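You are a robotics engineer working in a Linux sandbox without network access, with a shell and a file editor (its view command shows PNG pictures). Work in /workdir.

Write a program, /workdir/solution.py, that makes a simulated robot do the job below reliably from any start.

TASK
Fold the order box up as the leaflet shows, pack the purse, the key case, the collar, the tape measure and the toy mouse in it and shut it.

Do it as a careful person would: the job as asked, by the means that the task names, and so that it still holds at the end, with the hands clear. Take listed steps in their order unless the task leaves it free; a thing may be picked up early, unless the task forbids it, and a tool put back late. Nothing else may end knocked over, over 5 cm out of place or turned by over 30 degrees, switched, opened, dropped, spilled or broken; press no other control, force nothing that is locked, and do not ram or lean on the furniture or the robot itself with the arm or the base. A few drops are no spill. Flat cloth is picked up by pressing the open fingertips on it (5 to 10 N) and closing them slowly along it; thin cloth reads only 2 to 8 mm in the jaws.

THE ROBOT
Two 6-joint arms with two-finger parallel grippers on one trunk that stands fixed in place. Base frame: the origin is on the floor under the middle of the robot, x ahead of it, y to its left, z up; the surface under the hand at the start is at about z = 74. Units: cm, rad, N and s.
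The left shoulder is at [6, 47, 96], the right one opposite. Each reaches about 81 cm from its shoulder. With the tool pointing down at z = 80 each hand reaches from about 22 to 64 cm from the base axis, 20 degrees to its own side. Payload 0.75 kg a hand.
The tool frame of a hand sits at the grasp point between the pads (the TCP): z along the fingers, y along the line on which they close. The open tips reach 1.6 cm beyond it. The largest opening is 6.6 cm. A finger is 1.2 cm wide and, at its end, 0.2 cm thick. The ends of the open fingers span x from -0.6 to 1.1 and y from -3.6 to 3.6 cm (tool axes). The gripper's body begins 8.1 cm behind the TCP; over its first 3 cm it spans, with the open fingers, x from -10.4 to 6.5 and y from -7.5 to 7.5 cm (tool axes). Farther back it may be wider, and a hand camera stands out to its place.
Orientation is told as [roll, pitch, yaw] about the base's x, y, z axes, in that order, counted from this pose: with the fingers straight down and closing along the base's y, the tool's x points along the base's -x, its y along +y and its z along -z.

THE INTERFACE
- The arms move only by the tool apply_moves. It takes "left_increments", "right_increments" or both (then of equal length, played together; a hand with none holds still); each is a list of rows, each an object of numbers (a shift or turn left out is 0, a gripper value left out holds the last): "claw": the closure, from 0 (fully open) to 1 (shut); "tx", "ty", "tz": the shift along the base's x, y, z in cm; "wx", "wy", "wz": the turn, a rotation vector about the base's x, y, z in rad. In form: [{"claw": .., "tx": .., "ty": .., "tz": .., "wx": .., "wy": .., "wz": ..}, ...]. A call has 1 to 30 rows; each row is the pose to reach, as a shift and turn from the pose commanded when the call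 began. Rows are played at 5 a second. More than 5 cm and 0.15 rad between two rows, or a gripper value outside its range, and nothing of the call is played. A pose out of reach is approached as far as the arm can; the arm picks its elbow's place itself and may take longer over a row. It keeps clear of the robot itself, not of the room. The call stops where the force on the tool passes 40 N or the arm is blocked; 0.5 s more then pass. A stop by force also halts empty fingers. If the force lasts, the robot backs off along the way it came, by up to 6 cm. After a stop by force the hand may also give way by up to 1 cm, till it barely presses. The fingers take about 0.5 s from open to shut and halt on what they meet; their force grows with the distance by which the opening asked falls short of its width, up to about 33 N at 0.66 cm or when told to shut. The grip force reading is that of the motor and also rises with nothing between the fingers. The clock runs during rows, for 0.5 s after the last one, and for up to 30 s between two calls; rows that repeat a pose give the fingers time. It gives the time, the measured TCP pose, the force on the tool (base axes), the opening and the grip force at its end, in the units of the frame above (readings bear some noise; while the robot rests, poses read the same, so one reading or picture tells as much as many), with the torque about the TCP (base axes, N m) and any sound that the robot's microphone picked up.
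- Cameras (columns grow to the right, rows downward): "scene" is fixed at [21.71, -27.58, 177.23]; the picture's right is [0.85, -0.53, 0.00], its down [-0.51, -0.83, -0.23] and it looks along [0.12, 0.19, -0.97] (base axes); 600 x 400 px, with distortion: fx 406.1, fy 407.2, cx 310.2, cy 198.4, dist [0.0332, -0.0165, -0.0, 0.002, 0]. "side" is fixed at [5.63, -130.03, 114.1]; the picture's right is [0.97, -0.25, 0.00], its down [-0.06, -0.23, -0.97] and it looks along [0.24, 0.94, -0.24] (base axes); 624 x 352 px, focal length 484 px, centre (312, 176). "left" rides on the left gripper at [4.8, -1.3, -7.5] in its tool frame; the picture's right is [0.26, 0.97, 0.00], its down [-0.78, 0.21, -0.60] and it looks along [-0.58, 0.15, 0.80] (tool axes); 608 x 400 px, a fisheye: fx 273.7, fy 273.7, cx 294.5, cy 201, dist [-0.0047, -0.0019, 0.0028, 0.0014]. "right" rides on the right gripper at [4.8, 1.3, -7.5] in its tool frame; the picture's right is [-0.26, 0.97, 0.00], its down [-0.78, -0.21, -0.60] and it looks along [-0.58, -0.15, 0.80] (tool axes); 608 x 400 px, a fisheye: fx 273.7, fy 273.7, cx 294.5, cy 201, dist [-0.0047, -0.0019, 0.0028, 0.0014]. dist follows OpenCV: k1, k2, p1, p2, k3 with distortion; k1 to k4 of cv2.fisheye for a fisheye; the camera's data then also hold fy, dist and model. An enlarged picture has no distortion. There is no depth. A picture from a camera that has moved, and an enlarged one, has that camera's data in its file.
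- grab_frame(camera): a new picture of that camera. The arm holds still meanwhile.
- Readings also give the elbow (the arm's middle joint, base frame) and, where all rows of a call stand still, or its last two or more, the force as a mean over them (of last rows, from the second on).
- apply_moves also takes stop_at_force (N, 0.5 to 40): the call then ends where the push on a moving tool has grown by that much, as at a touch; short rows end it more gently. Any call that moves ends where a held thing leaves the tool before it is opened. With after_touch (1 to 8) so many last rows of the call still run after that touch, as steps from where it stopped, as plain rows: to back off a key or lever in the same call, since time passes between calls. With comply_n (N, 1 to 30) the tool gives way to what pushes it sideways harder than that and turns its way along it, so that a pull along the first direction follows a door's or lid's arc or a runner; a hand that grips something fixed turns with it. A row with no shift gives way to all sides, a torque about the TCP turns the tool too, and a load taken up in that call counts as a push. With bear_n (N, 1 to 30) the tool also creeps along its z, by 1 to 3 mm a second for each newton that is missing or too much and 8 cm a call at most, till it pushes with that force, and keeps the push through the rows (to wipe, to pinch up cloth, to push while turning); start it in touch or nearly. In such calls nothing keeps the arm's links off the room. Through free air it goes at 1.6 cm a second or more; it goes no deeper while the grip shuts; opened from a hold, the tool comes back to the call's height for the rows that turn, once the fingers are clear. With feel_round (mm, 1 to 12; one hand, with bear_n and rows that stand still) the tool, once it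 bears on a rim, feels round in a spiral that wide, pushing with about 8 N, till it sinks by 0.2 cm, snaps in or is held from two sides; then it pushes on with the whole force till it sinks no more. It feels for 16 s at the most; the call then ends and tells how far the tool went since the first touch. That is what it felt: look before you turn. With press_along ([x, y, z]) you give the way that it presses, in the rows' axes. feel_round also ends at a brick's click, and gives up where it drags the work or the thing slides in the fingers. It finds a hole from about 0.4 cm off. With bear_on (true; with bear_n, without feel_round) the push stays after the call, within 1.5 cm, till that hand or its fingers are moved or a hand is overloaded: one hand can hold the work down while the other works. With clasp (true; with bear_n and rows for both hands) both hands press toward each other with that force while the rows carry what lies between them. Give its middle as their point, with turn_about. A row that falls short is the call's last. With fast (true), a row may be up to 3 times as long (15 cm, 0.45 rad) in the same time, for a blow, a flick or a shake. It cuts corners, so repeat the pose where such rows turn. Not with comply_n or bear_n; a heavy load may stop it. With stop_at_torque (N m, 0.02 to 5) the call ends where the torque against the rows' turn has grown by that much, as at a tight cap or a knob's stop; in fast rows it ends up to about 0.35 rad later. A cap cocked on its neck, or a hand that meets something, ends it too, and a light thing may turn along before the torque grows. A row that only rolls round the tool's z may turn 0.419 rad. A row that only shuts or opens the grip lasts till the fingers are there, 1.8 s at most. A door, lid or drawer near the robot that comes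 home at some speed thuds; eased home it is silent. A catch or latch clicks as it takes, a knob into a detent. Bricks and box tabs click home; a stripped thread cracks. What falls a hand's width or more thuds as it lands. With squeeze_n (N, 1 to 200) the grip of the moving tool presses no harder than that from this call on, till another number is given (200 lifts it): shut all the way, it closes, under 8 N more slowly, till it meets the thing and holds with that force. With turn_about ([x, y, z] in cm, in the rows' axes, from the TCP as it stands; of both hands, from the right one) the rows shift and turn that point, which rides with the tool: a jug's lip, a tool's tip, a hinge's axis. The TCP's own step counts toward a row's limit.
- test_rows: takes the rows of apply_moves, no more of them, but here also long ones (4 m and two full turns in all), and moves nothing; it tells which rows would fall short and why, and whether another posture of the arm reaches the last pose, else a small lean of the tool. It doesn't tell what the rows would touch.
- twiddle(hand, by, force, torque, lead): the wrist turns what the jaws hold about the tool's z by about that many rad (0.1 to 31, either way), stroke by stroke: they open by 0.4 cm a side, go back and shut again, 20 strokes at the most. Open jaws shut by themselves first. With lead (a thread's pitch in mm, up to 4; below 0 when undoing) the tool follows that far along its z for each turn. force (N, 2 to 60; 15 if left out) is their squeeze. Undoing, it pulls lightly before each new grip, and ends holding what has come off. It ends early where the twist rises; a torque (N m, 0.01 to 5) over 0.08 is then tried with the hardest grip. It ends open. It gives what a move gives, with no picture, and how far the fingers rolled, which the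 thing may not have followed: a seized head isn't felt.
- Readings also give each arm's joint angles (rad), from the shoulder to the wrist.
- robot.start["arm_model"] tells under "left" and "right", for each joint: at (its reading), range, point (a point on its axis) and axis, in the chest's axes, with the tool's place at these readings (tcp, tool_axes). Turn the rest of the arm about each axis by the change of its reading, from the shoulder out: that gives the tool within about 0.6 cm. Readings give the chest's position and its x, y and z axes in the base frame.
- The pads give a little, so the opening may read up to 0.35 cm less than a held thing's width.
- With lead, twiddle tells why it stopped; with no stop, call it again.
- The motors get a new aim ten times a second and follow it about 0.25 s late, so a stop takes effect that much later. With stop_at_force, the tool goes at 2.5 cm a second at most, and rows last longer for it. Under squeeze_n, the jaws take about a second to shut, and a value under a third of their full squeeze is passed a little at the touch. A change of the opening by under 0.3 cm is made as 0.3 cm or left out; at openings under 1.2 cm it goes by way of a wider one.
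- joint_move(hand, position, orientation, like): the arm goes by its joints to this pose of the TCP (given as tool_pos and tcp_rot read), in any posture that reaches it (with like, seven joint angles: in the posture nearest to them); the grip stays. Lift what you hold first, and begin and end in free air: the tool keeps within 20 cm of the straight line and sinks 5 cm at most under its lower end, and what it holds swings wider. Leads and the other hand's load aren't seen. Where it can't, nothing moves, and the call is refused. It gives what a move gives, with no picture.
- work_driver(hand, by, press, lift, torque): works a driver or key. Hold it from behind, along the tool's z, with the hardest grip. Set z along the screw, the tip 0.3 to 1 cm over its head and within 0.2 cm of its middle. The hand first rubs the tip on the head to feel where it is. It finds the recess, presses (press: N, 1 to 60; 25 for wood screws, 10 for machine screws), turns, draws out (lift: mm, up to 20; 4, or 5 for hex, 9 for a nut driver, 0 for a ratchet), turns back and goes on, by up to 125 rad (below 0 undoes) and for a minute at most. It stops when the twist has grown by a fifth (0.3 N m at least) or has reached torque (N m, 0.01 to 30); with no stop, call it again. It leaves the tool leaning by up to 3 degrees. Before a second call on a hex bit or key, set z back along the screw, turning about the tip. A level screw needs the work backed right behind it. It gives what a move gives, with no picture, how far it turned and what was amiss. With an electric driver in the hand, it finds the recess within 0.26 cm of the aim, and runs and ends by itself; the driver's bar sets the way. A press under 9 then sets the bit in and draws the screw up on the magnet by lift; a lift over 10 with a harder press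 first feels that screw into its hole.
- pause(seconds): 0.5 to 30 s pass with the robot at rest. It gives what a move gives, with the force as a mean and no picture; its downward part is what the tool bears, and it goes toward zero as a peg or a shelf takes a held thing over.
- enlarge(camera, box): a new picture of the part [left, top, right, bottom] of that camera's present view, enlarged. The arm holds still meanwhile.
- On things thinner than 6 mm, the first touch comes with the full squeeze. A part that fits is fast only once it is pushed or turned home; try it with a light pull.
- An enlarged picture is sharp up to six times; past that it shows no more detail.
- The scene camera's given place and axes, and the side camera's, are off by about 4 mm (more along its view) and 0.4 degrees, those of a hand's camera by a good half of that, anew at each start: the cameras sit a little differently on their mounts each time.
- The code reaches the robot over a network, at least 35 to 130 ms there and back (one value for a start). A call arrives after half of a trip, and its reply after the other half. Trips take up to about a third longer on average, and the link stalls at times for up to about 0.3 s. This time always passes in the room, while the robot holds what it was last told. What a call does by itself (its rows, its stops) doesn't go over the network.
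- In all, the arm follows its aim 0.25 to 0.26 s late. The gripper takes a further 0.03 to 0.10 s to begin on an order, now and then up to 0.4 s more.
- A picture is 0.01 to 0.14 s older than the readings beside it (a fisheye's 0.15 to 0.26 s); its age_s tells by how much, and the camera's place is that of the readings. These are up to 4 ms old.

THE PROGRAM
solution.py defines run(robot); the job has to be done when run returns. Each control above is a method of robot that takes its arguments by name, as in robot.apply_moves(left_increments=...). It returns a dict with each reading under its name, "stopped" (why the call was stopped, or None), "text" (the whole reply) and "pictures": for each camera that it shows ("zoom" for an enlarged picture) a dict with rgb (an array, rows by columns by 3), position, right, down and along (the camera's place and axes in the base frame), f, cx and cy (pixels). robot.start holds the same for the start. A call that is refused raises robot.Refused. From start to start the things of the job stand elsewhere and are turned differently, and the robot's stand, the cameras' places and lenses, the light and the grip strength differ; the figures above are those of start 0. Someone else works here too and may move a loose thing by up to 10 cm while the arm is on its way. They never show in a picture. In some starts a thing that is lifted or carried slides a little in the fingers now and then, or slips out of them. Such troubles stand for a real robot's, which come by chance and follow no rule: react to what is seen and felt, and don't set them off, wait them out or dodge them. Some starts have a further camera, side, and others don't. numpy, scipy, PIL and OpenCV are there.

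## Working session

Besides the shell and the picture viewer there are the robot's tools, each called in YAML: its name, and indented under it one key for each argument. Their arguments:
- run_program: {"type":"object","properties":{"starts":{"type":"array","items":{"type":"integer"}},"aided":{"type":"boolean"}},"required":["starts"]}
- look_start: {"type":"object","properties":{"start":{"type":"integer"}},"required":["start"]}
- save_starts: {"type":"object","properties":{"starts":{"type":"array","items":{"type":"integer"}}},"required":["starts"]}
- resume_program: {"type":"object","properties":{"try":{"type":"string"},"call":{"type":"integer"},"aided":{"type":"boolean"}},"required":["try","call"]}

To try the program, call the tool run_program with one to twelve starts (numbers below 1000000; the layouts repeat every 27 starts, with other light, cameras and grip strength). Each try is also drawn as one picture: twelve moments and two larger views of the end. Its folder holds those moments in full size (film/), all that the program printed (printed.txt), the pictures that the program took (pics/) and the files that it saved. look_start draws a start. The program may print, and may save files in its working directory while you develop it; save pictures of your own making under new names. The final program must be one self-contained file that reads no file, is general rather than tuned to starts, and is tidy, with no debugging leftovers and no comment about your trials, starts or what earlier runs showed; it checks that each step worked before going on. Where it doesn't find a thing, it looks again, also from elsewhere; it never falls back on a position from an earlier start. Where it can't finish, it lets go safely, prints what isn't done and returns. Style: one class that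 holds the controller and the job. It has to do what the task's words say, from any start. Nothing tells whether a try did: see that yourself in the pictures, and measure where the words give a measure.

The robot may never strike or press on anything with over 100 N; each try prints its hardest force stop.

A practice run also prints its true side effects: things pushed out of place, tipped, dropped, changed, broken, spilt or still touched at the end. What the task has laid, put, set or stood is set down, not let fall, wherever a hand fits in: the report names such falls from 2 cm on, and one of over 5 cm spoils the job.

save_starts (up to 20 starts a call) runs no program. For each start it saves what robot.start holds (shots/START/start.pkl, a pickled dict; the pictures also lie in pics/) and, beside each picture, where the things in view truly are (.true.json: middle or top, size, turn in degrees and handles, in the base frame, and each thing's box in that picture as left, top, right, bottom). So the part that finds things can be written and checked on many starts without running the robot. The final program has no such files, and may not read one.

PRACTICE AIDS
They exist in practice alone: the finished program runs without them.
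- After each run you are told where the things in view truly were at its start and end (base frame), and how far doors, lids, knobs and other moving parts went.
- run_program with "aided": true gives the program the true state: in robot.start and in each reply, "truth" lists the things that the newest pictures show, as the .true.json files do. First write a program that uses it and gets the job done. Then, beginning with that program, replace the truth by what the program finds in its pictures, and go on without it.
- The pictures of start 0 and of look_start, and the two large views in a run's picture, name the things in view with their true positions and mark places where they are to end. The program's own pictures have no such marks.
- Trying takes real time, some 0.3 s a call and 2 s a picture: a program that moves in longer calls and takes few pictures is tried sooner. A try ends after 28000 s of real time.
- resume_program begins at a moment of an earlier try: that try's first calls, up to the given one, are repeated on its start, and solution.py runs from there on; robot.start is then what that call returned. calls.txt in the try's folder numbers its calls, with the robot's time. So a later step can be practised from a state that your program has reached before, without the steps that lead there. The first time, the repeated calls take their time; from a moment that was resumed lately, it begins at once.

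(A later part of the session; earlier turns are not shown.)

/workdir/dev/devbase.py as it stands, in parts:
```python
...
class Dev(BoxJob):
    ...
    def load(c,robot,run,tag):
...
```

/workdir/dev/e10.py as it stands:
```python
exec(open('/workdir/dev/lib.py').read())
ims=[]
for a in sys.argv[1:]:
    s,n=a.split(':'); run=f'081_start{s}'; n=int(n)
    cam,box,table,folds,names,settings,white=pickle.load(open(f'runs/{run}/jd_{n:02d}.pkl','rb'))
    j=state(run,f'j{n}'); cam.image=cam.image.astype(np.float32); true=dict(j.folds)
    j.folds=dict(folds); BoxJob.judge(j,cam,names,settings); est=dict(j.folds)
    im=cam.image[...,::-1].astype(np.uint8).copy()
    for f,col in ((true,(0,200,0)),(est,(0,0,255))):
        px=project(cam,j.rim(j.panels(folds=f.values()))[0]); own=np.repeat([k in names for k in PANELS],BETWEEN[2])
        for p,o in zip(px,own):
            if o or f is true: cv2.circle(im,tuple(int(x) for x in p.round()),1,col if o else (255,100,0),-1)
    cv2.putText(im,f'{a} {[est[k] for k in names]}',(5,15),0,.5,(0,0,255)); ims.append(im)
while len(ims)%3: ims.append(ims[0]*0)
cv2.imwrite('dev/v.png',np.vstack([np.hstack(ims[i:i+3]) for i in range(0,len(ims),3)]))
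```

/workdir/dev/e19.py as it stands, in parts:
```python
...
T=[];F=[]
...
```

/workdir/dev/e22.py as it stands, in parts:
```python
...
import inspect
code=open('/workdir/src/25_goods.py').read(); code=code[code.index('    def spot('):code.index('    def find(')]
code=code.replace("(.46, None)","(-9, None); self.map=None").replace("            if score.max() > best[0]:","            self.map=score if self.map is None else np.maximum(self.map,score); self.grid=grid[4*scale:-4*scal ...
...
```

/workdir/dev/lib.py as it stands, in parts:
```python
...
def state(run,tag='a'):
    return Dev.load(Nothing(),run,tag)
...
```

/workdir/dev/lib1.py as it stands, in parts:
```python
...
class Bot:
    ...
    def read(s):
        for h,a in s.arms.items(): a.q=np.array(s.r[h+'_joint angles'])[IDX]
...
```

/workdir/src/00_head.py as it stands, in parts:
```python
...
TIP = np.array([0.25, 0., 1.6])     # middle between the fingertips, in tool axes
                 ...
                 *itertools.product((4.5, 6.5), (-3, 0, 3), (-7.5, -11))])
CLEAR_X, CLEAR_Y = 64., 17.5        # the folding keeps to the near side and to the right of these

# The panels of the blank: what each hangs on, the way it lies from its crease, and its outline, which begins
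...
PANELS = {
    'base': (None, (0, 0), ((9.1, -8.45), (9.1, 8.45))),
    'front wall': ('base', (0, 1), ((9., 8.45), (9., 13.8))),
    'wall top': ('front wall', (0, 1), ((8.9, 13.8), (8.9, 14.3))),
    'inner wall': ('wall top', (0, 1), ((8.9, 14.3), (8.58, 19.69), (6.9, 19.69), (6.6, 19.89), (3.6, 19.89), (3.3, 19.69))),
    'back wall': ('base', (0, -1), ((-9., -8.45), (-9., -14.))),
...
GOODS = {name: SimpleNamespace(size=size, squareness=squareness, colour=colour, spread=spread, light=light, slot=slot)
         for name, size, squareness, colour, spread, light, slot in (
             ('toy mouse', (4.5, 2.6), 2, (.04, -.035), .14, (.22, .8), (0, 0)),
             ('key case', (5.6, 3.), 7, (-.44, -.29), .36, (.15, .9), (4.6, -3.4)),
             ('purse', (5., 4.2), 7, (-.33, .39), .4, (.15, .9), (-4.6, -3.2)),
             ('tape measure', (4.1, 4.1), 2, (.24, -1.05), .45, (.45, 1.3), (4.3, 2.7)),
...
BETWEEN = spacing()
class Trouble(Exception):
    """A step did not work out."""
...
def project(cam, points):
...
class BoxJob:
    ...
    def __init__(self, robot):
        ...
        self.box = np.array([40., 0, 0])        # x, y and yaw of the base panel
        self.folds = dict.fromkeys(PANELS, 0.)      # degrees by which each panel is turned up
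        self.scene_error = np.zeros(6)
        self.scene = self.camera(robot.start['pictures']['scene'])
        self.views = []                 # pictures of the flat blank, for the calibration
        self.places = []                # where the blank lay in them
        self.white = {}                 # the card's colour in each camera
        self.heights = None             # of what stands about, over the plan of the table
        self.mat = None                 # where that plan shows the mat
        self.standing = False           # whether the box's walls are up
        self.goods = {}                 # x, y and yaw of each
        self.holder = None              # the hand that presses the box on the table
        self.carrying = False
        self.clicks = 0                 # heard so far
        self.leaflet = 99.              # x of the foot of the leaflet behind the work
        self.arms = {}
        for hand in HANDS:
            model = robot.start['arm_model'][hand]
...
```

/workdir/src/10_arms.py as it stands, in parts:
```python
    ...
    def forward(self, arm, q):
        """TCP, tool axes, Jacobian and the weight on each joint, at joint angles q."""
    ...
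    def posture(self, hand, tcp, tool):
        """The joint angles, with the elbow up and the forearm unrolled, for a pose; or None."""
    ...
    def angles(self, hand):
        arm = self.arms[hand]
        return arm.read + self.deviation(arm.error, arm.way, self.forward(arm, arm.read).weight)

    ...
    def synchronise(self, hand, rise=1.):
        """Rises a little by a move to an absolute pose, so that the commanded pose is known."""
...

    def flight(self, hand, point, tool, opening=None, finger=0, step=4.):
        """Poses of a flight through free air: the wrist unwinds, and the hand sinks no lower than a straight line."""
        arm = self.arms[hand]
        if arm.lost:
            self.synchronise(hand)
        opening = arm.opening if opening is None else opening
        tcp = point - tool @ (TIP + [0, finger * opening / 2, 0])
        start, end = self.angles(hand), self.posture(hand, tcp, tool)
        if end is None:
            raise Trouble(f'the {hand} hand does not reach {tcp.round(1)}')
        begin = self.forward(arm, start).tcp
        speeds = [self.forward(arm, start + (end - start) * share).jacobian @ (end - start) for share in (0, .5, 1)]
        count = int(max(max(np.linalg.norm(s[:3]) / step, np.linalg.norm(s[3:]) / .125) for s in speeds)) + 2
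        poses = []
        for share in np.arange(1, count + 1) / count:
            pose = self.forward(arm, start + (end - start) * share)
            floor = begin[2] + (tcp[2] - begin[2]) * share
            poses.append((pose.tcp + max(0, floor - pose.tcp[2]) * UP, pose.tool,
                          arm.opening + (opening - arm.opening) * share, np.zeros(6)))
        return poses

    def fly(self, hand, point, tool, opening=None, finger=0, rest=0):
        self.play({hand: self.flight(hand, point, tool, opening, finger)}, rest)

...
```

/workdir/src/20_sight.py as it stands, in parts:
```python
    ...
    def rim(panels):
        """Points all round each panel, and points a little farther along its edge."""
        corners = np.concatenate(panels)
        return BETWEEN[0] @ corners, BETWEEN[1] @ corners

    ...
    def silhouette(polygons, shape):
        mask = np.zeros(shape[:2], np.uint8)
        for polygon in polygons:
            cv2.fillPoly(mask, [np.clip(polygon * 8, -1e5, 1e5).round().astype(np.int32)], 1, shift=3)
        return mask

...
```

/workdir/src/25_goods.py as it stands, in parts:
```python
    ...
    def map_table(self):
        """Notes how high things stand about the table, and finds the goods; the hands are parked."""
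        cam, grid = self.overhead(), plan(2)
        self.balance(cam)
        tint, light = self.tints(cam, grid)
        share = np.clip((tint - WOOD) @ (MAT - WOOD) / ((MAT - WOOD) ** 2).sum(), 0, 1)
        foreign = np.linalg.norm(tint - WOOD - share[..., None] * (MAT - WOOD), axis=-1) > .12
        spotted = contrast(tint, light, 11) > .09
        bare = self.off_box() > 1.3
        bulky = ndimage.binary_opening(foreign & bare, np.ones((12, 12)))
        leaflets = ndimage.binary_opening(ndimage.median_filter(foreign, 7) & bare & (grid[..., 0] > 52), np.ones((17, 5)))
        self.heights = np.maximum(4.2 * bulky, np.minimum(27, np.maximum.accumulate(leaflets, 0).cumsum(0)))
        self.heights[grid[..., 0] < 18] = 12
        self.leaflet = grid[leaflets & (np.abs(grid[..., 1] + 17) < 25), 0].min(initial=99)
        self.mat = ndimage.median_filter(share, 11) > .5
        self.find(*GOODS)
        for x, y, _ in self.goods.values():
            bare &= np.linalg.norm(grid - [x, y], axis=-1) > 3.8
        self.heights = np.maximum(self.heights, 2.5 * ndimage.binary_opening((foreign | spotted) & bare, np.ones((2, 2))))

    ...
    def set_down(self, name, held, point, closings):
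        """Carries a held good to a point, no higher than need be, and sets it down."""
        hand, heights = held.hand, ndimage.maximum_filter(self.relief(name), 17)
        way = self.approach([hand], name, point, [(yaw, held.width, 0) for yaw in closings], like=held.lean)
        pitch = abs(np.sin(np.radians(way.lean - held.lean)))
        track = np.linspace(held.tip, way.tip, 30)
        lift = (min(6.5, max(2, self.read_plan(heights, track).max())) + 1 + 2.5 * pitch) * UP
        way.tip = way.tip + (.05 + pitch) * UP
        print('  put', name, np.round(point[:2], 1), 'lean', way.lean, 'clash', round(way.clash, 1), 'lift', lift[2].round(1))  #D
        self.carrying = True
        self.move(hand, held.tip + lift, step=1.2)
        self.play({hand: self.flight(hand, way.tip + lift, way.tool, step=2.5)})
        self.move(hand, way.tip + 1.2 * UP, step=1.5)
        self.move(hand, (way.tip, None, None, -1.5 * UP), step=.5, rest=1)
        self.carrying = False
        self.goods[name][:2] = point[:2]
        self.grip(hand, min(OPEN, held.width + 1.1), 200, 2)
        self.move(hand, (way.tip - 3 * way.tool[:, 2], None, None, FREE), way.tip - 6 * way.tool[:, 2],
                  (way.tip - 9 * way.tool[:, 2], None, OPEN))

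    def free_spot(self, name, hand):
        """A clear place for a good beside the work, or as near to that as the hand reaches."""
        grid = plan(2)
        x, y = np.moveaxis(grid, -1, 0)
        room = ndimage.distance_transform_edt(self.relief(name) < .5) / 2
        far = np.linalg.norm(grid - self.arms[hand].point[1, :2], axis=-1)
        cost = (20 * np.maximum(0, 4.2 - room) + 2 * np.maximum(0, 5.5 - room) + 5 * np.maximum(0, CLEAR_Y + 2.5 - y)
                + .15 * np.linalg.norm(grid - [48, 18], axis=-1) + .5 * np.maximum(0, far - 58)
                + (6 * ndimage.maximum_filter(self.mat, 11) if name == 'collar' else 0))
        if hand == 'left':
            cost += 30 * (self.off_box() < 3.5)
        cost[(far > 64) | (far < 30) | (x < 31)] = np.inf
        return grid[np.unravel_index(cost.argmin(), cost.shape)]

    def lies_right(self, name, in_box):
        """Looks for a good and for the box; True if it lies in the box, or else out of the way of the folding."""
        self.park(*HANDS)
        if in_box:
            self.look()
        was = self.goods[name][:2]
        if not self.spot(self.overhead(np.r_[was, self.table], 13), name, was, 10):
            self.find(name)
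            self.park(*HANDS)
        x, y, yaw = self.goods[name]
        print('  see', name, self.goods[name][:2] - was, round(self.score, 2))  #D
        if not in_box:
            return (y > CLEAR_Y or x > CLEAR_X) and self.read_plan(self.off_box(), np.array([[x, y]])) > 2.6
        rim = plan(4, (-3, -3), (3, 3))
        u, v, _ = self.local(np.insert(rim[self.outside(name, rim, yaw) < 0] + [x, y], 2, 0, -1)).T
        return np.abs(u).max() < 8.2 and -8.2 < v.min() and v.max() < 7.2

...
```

```bash
cd /workdir; cp -r src dev/src_087; python3 - <<'EOF'
p='src/10_arms.py'; s=open(p).read()
a=s.index('    def flight('); b=s.index('    def fly(')
s=s[:a]+'''    def flight(self, hand, point, tool, opening=None, finger=0, step=4.):
        """Poses of a flight through free air: the wrist unwinds, and the hand keeps back from the leaflets."""
        arm = self.arms[hand]
        if arm.lost:
            self.synchronise(hand)
        opening = arm.opening if opening is None else opening
        tcp = point - tool @ (TIP + [0, finger * opening / 2, 0])
        start, end = self.angles(hand), self.posture(hand, tcp, tool)
        if end is None:
            raise Trouble(f'the {hand} hand does not reach {tcp.round(1)}')
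        begin = self.forward(arm, start)
        first, last = (np.minimum(place, [FLY_X, np.inf, np.inf]) for place in (begin.tcp, tcp))
        speeds = [self.forward(arm, start + (end - start) * share).jacobian @ (end - start) for share in (0, .5, 1)]
        count = int(max(max(np.linalg.norm(s[:3]) / step, np.linalg.norm(s[3:]) / .125) for s in speeds)) + 2
        poses = [(place, begin.tool, arm.opening) for place in np.linspace(begin.tcp, first, int(np.ceil((begin.tcp - first)[0] / 2.5)) + 1)[1:]]
        for share in np.arange(1, count + 1) / count:
            pose, place = self.forward(arm, start + (end - start) * share), first + (last - first) * share
            poses.append((np.r_[place[:2], max(place[2], pose.tcp[2])], pose.tool, arm.opening + (opening - arm.opening) * share))
        poses += [(place, tool, opening) for place in np.linspace(last, tcp, int(np.ceil((tcp - last)[0] / 2.5)) + 1)[1:]]
        return [(*pose, np.zeros(6)) for pose in poses]

'''+s[b:]
open(p,'w').write(s)
p='src/00_head.py'; s=open(p).read()
s=s.replace("CLEAR_X, CLEAR_Y = 64., 17.5        # the folding keeps to the near side and to the right of these\n",
"FLY_X = 51.                         # the hands travel sideways no farther out than this\nWORK = (53, 57, 63.5, 64), (17.5, 9, 7, -99)       # x and y of the line that the folding keeps to the right of\n")
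open(p,'w').write(s)
p='src/25_goods.py'; s=open(p).read()
s=s.replace('''        cost = (20 * np.maximum(0, 4.2 - room) + 2 * np.maximum(0, 5.5 - room) + 5 * np.maximum(0, CLEAR_Y + 2.5 - y)
                + .15 * np.linalg.norm(grid - [48, 18], axis=-1) + .5 * np.maximum(0, far - 58)
                + (6 * ndimage.maximum_filter(self.mat, 11) if name == 'collar' else 0))
''','''        cost = (20 * np.maximum(0, GOODS[name].size[0] / 2 + 1.3 - room) + 1.5 * np.maximum(0, 5.5 - room)
                + 5 * np.maximum(0, np.interp(x, *WORK) + 2.5 - y) + .2 * np.linalg.norm(grid - [46, 18], axis=-1)
                + .5 * np.maximum(0, far - 58) + np.maximum(0, 11 - ndimage.distance_transform_edt(self.heights < 5) / 2))
''')
s=s.replace("return (y > CLEAR_Y or x > CLEAR_X) and self","return y > np.interp(x, *WORK) and self")
s=s.replace("        self.mat = ndimage.median_filter(share, 11) > .5\n","")
s=s.replace("        track = np.linspace(held.tip, way.tip, 30)\n","        track = np.array([pose[0] for pose in self.flight(hand, way.tip, way.tool, step=1)])\n")
open(p,'w').write(s)
p='src/00_head.py'; s=open(p).read()
s=s.replace("        self.mat = None                 # where that plan shows the mat\n","")
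open(p,'w').write(s)
EOF
cat dev/dry2.py; sed -i "s/run=f'081_start{s}'/run=f'{os.environ.get(\"B\",\"081\")}_start{s}'/" dev/e10.py; B=087 python3 dev/e10.py 25:11 25:10 6:12 1:2 1:3 8:1
```

```text
#!/usr/bin/env python3
# dry run of stages: dry2.py FIRST LAST foot dx,dy,dyaw ...
import sys,glob,json
src=open('/workdir/dev/dry.py').read().replace("r=Dry(); G['run'](r); print('dry end t=',r.t)","")
exec(src)
import io,contextlib
Dev.see=lambda *a,**k:None
def look(s): s.park(*(h for h in G['HANDS'] if h!=s.holder))
Dev.look=look; Dev.snap=lambda s,h:None; Dev.overhead=lambda *a:None
def judge(s,*a): s.clicks=2
Dev.judge=judge
def let_go(s): raise SystemError
Dev.let_go=let_go
first,last,foot=sys.argv[1:4]
for a in sys.argv[4:]:
    off=np.array(a.split(','),float)*[1,1,1/57.3]; r=Dry(); j=Dev.load(r,'073_start11','b'); j.leaflet=float(foot)
    def place(x,y,d=0,front=0,within=.7): j.park(*G['HANDS']); j.box=np.array([x,y,d/57.3])+off*within/.7
    j.place=place; j.pack=lambda:None
    if first in('turn_ears','lock_front'): place(min(40.5,j.leaflet-17.2),-8.2)
    if first in('raise_back','close'): place(38.8,4.8)
    bend=j.bend; j.bend=lambda name,*a:(print('--',name),bend(name,*a))
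    o=io.StringIO()
    with contextlib.redirect_stdout(o):
        try: G['stages'](j,first,last)
        except SystemError: pass
    at='';print('#',a,'t',round(r.t))
    for l in o.getvalue().split('\n'):
        if l[:2] in('==','--'): at=l
        elif ('!!' in l and not ('table 1.' in l and float(l.split('platform')[1].split()[0])>1.5 and float(l.split('hands')[1].split()[0])>3 and float(l.split('elbow')[1].split()[0])>.5)) or 'FAIL' in l or 'TROUBLE' in l: print(at,l)
```

View /workdir/dev/v.png

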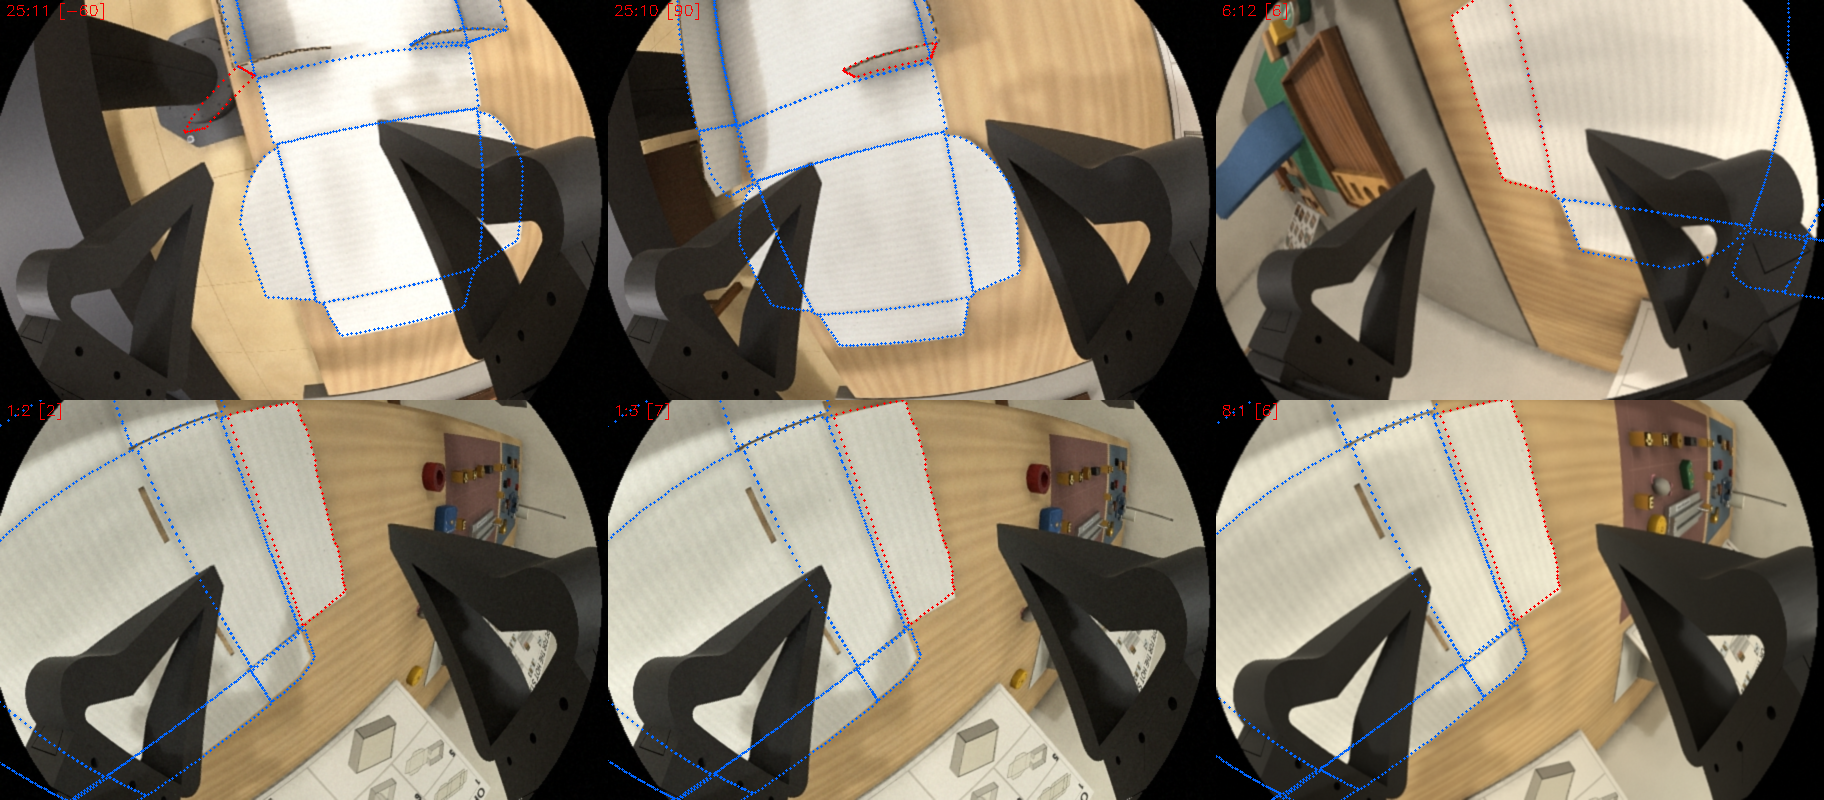

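```bash
cd /workdir; cat > dev/e26.py <<'EOF'
exec(open('/workdir/dev/lib.py').read())
from multiprocessing import Pool
def judge(self, cam, names, settings, S, lo, W):
        def outlines(setting):
            panels = self.panels(folds={**self.folds, **dict(zip(names, setting))}.values())
            return np.split(project(cam, self.rim(panels)[0]), np.cumsum(BETWEEN[2])[:-1])
        rgb = (cam.image + 4) / self.white[cam.hand]
        pale, light = np.log(rgb[..., 2] / rgb[..., 0]), rgb.max(-1); lit=light>.25
        card = np.where(lit, np.clip((pale + .22) / .1, -1, np.clip((light-lo)/.2,0,1)), -.1).astype(np.float32)
        lines = cv2.dilate(cv2.morphologyEx(pale, cv2.MORPH_BLACKHAT, np.ones((7, 7))), np.ones((3, 3)))
        lines = np.clip(lines / .12, 0, 1) * ndimage.binary_erosion(lit, iterations=3)
        if 'ear' in names[0]:
            lines *= ndimage.binary_erosion(self.silhouette(outlines([90]), card.shape), iterations=7)
        scores = []; card=np.pad(card,S)
        for setting in settings:
            polygons = outlines(setting)
            own = np.concatenate([polygon for name, polygon in zip(PANELS, polygons) if name in names])
            fit=cv2.matchTemplate(card,self.silhouette(polygons, pale.shape).astype(np.float32),cv2.TM_CCORR)
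            dy,dx=np.array(np.unravel_index(fit.argmax(),fit.shape))-S
            scores.append(fit.max() + W * ndimage.map_coordinates(lines, (own+[dx,dy]).T[::-1], order=1).sum())
        return settings[np.argmax(scores)]
V=eval(sys.argv[2])
def one(f):
    cam,box,table,folds,names,settings,white=pickle.load(open(f,'rb')); run=f.split('/')[1]
    if names[0] not in getattr(cam,'truth',{}) or len(names)>1: return
    kind=names[0] if len(settings)==31 else 'ear' if 'ear' in names[0] else 'big'
    if len(sys.argv)>3 and (len(settings)==31)!=(sys.argv[3]=='c'): return
    j=state(run,'j%d'%int(f[-6:-4])); j.folds=dict(folds); cam.image=cam.image.astype(np.float32)
    return kind,cam.truth[names[0]],[judge(j,cam,names,settings[::1 if len(settings)==31 else 2],*v)[0] for v in V],f
if __name__=='__main__':
    cv2.setNumThreads(1)
    R=[r for r in Pool(2).map(one,sorted(f for b in sys.argv[1].split(',') for f in glob.glob(f'runs/{b}_*/jd_*.pkl'))) if r]
    for kind in sorted({r[0] for r in R}):
        t=np.array([r[1] for r in R if r[0]==kind]); e=np.array([r[2] for r in R if r[0]==kind]); d=e-t[:,None]
        print(kind,len(t),'bias',d.mean(0),'sd',d.std(0),'max',np.abs(d).max(0),'fail max',e[t<4].max(0,initial=-1),'ok min',e[t>8].min(0))
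EOF
time python3 dev/e26.py 081,087 "[(0,0,30),(6,0,30),(6,0,0),(6,.35,15)]" c
```

```text
far wall 27 bias [-1.37 -2.44 -3.33 -2.96] sd [2.69 3.63 3.68 3.59] max [ 8.6 17.6 18.6 17.6] fail max [4 0 0 0] ok min [2 1 1 1]
far wing 37 bias [ 0.66  0.12 -0.1  -0.1 ] sd [2.11 1.43 1.4  1.4 ] max [6.8 4.1 4.1 4.1] fail max [5 4 4 4] ok min [8 6 6 6]
flap 26 bias [0.97 0.97 0.85 0.93] sd [2.54 1.37 1.39 1.31] max [5.4 4.5 4.5 4.5] fail max [6 5 5 5] ok min [ 8 10 10 10]
inner wall 28 bias [-2.21 -0.6  -1.06 -0.78] sd [3.29 1.87 2.05 1.88] max [9.8 4.7 4.7 4.7] fail max [3 3 3 3] ok min [2 6 6 6]
near wall 23 bias [-1.48 -1.13 -1.05 -1.31] sd [1.72 1.53 1.55 1.68] max [5.7 4.5 4.5 5.7] fail max [0 0 0 0] ok min [9 9 9 9]
near wing 32 bias [-0.22  0.13  0.1   0.1 ] sd [1.74 1.45 1.42 1.42] max [4.8 4.8 4.8 4.8] fail max [2 2 2 2] ok min [8 8 8 8]
real	1m11.552s
user	2m9.738s
sys	0m2.788s
```

```bash
cd /workdir; cat >> dev/e26.py <<'EOF'
    for r in R:
        if abs(r[2][-1]-r[1])>3.5: print(r)
EOF
python3 dev/e26.py 081,087 "[(0,0,30),(3,0,30),(6,0,30)]" c | tail -22;  B=087 python3 dev/e10.py 1:11 1:12 19:6 6:9 6:10 4:5
```

```text
far wall 27 bias [-1.37 -1.81 -2.44] sd [2.69 1.81 3.63] max [ 8.6  7.7 17.6] fail max [4 1 0] ok min [2 1 1]
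far wing 37 bias [0.66 0.12 0.12] sd [2.11 1.43 1.43] max [6.8 4.1 4.1] fail max [5 4 4] ok min [8 6 6]
flap 26 bias [0.97 0.93 0.97] sd [2.54 1.31 1.37] max [5.4 4.5 4.5] fail max [6 5 5] ok min [ 8 10 10]
inner wall 28 bias [-2.21 -0.81 -0.6 ] sd [3.29 2.17 1.87] max [9.8 4.9 4.7] fail max [3 3 3] ok min [2 6 6]
near wall 23 bias [-1.48 -1.13 -1.13] sd [1.72 1.53 1.53] max [5.7 4.5 4.5] fail max [0 0 0] ok min [9 9 9]
near wing 32 bias [-0.22  0.13  0.13] sd [1.74 1.45 1.45] max [4.8 4.8 4.8] fail max [2 2 2] ok min [8 8 8]
('far wall', 12.6, [10, 9, 9], 'runs/081_start11/jd_04.pkl')
('near wall', 13.5, [9, 9, 9], 'runs/081_start21/jd_02.pkl')
('near wall', 15.7, [10, 12, 12], 'runs/087_start1/jd_04.pkl')
('near wing', 12.8, [8, 8, 8], 'runs/087_start1/jd_05.pkl')
('far wall', 8.7, [2, 1, 1], 'runs/087_start1/jd_11.pkl')
('far wall', 19.6, [11, 14, 2], 'runs/087_start1/jd_12.pkl')
('inner wall', 13.6, [6, 9, 9], 'runs/087_start19/jd_02.pkl')
('far wall', 13.0, [11, 8, 4], 'runs/087_start19/jd_06.pkl')
('far wing', 10.1, [8, 6, 6], 'runs/087_start20/jd_06.pkl')
('far wing', 12.7, [9, 9, 9], 'runs/087_start25/jd_06.pkl')
('flap', 13.5, [16, 18, 18], 'runs/087_start4/jd_07.pkl')
('inner wall', 10.7, [6, 6, 6], 'runs/087_start8/jd_01.pkl')
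```

View /workdir/dev/v.png

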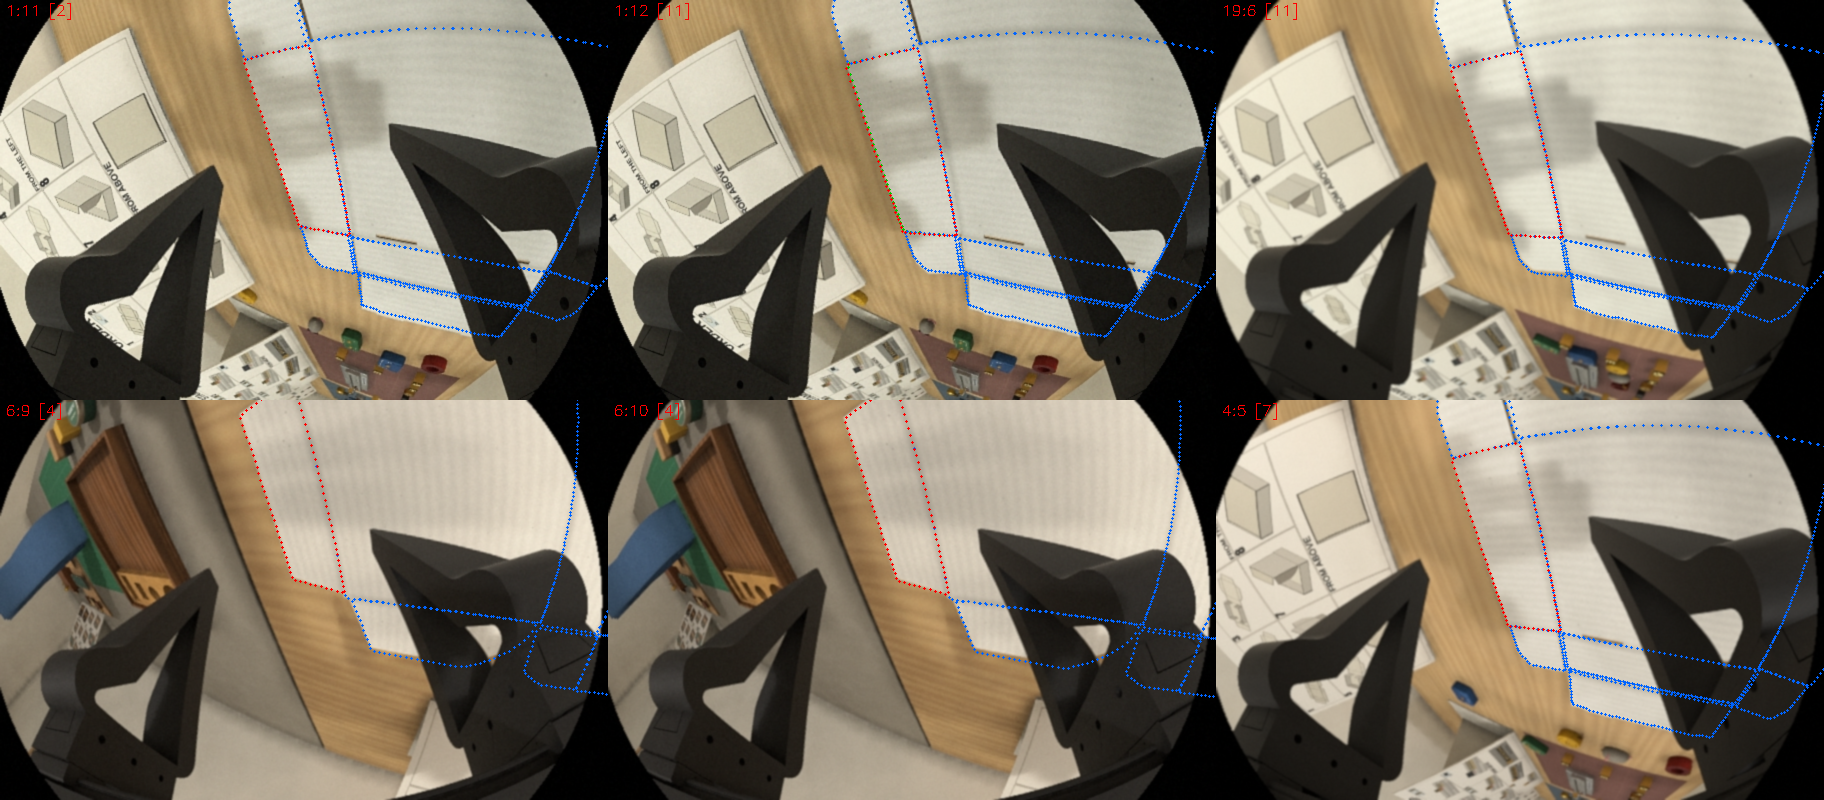

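```bash
cd /workdir; sed -i 's/>3.5: print(r)/>6: print(r)/' dev/e26.py; time python3 dev/e26.py 081,087 "[(0,0,30),(3,.4,30),(3,.4,60)]" b | tail -22
```

```text
big 73 bias [0.41 1.26 0.79] sd [3.87 4.41 5.18] max [12.6 16.  16. ] fail max [12 16 16] ok min [18 18 18]
ear 116 bias [-1.63  0.78  0.78] sd [16.09  5.01  5.01] max [148.5  51.1  51.1] fail max [-1 -1 -1] ok min [-60   8   8]
('big', 68.5, [66, 66, 62], 'runs/081_start0/jd_16.pkl')
('big', 66.5, [64, 64, 60], 'runs/081_start3/jd_21.pkl')
('big', 61.4, [74, 70, 70], 'runs/081_start4/jd_20.pkl')
('ear', 40.9, [36, 92, 92], 'runs/087_start22/jd_15.pkl')
('big', 67.1, [60, 64, 58], 'runs/087_start22/jd_20.pkl')
('big', 68.6, [64, 68, 60], 'runs/087_start25/jd_18.pkl')
('big', 73.8, [70, 70, 66], 'runs/087_start5/jd_16.pkl')
('big', 0.1, [10, 12, 14], 'runs/087_start6/jd_22.pkl')
('big', -0.0, [8, 14, 14], 'runs/087_start6/jd_23.pkl')
('big', -0.0, [6, 12, 12], 'runs/087_start6/jd_24.pkl')
('big', -0.0, [6, 8, 8], 'runs/087_start6/jd_25.pkl')
('big', -0.0, [6, 12, 16], 'runs/087_start6/jd_26.pkl')
('big', -0.0, [12, 16, 16], 'runs/087_start6/jd_27.pkl')
('big', -0.0, [8, 12, 12], 'runs/087_start6/jd_28.pkl')
('big', -0.0, [6, 6, 8], 'runs/087_start6/jd_29.pkl')
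('big', -0.0, [10, 12, 12], 'runs/087_start6/jd_30.pkl')
real	1m40.418s
user	3m11.048s
sys	0m2.542s
```

```bash
cd /workdir; grep -B3 -A4 "JUDGE 15" runs/087_start22/log.txt | cut -c1-170; B=087 python3 dev/e10.py 22:15 22:16 6:22
```

```text
JUDGE 14 near front ear est [90] true [88.3]
SAVED j14 call 383 t 790.6
look 392 t818 [40.36 -7.44  1.25] err [-1.18  0.54] 0.2 q300/333 FW92/91 FFE41/88
JUDGE 15 far front ear est [36] true [40.9]
SAVED j15 call 392 t 818.0
look 401 t844 [40.25 -7.42  1.82] err [-1.19  0.56] 0.8 q300/320 FFE86/88
JUDGE 16 far front ear est [88] true [86.0]
SAVED j16 call 401 t 844.3
```

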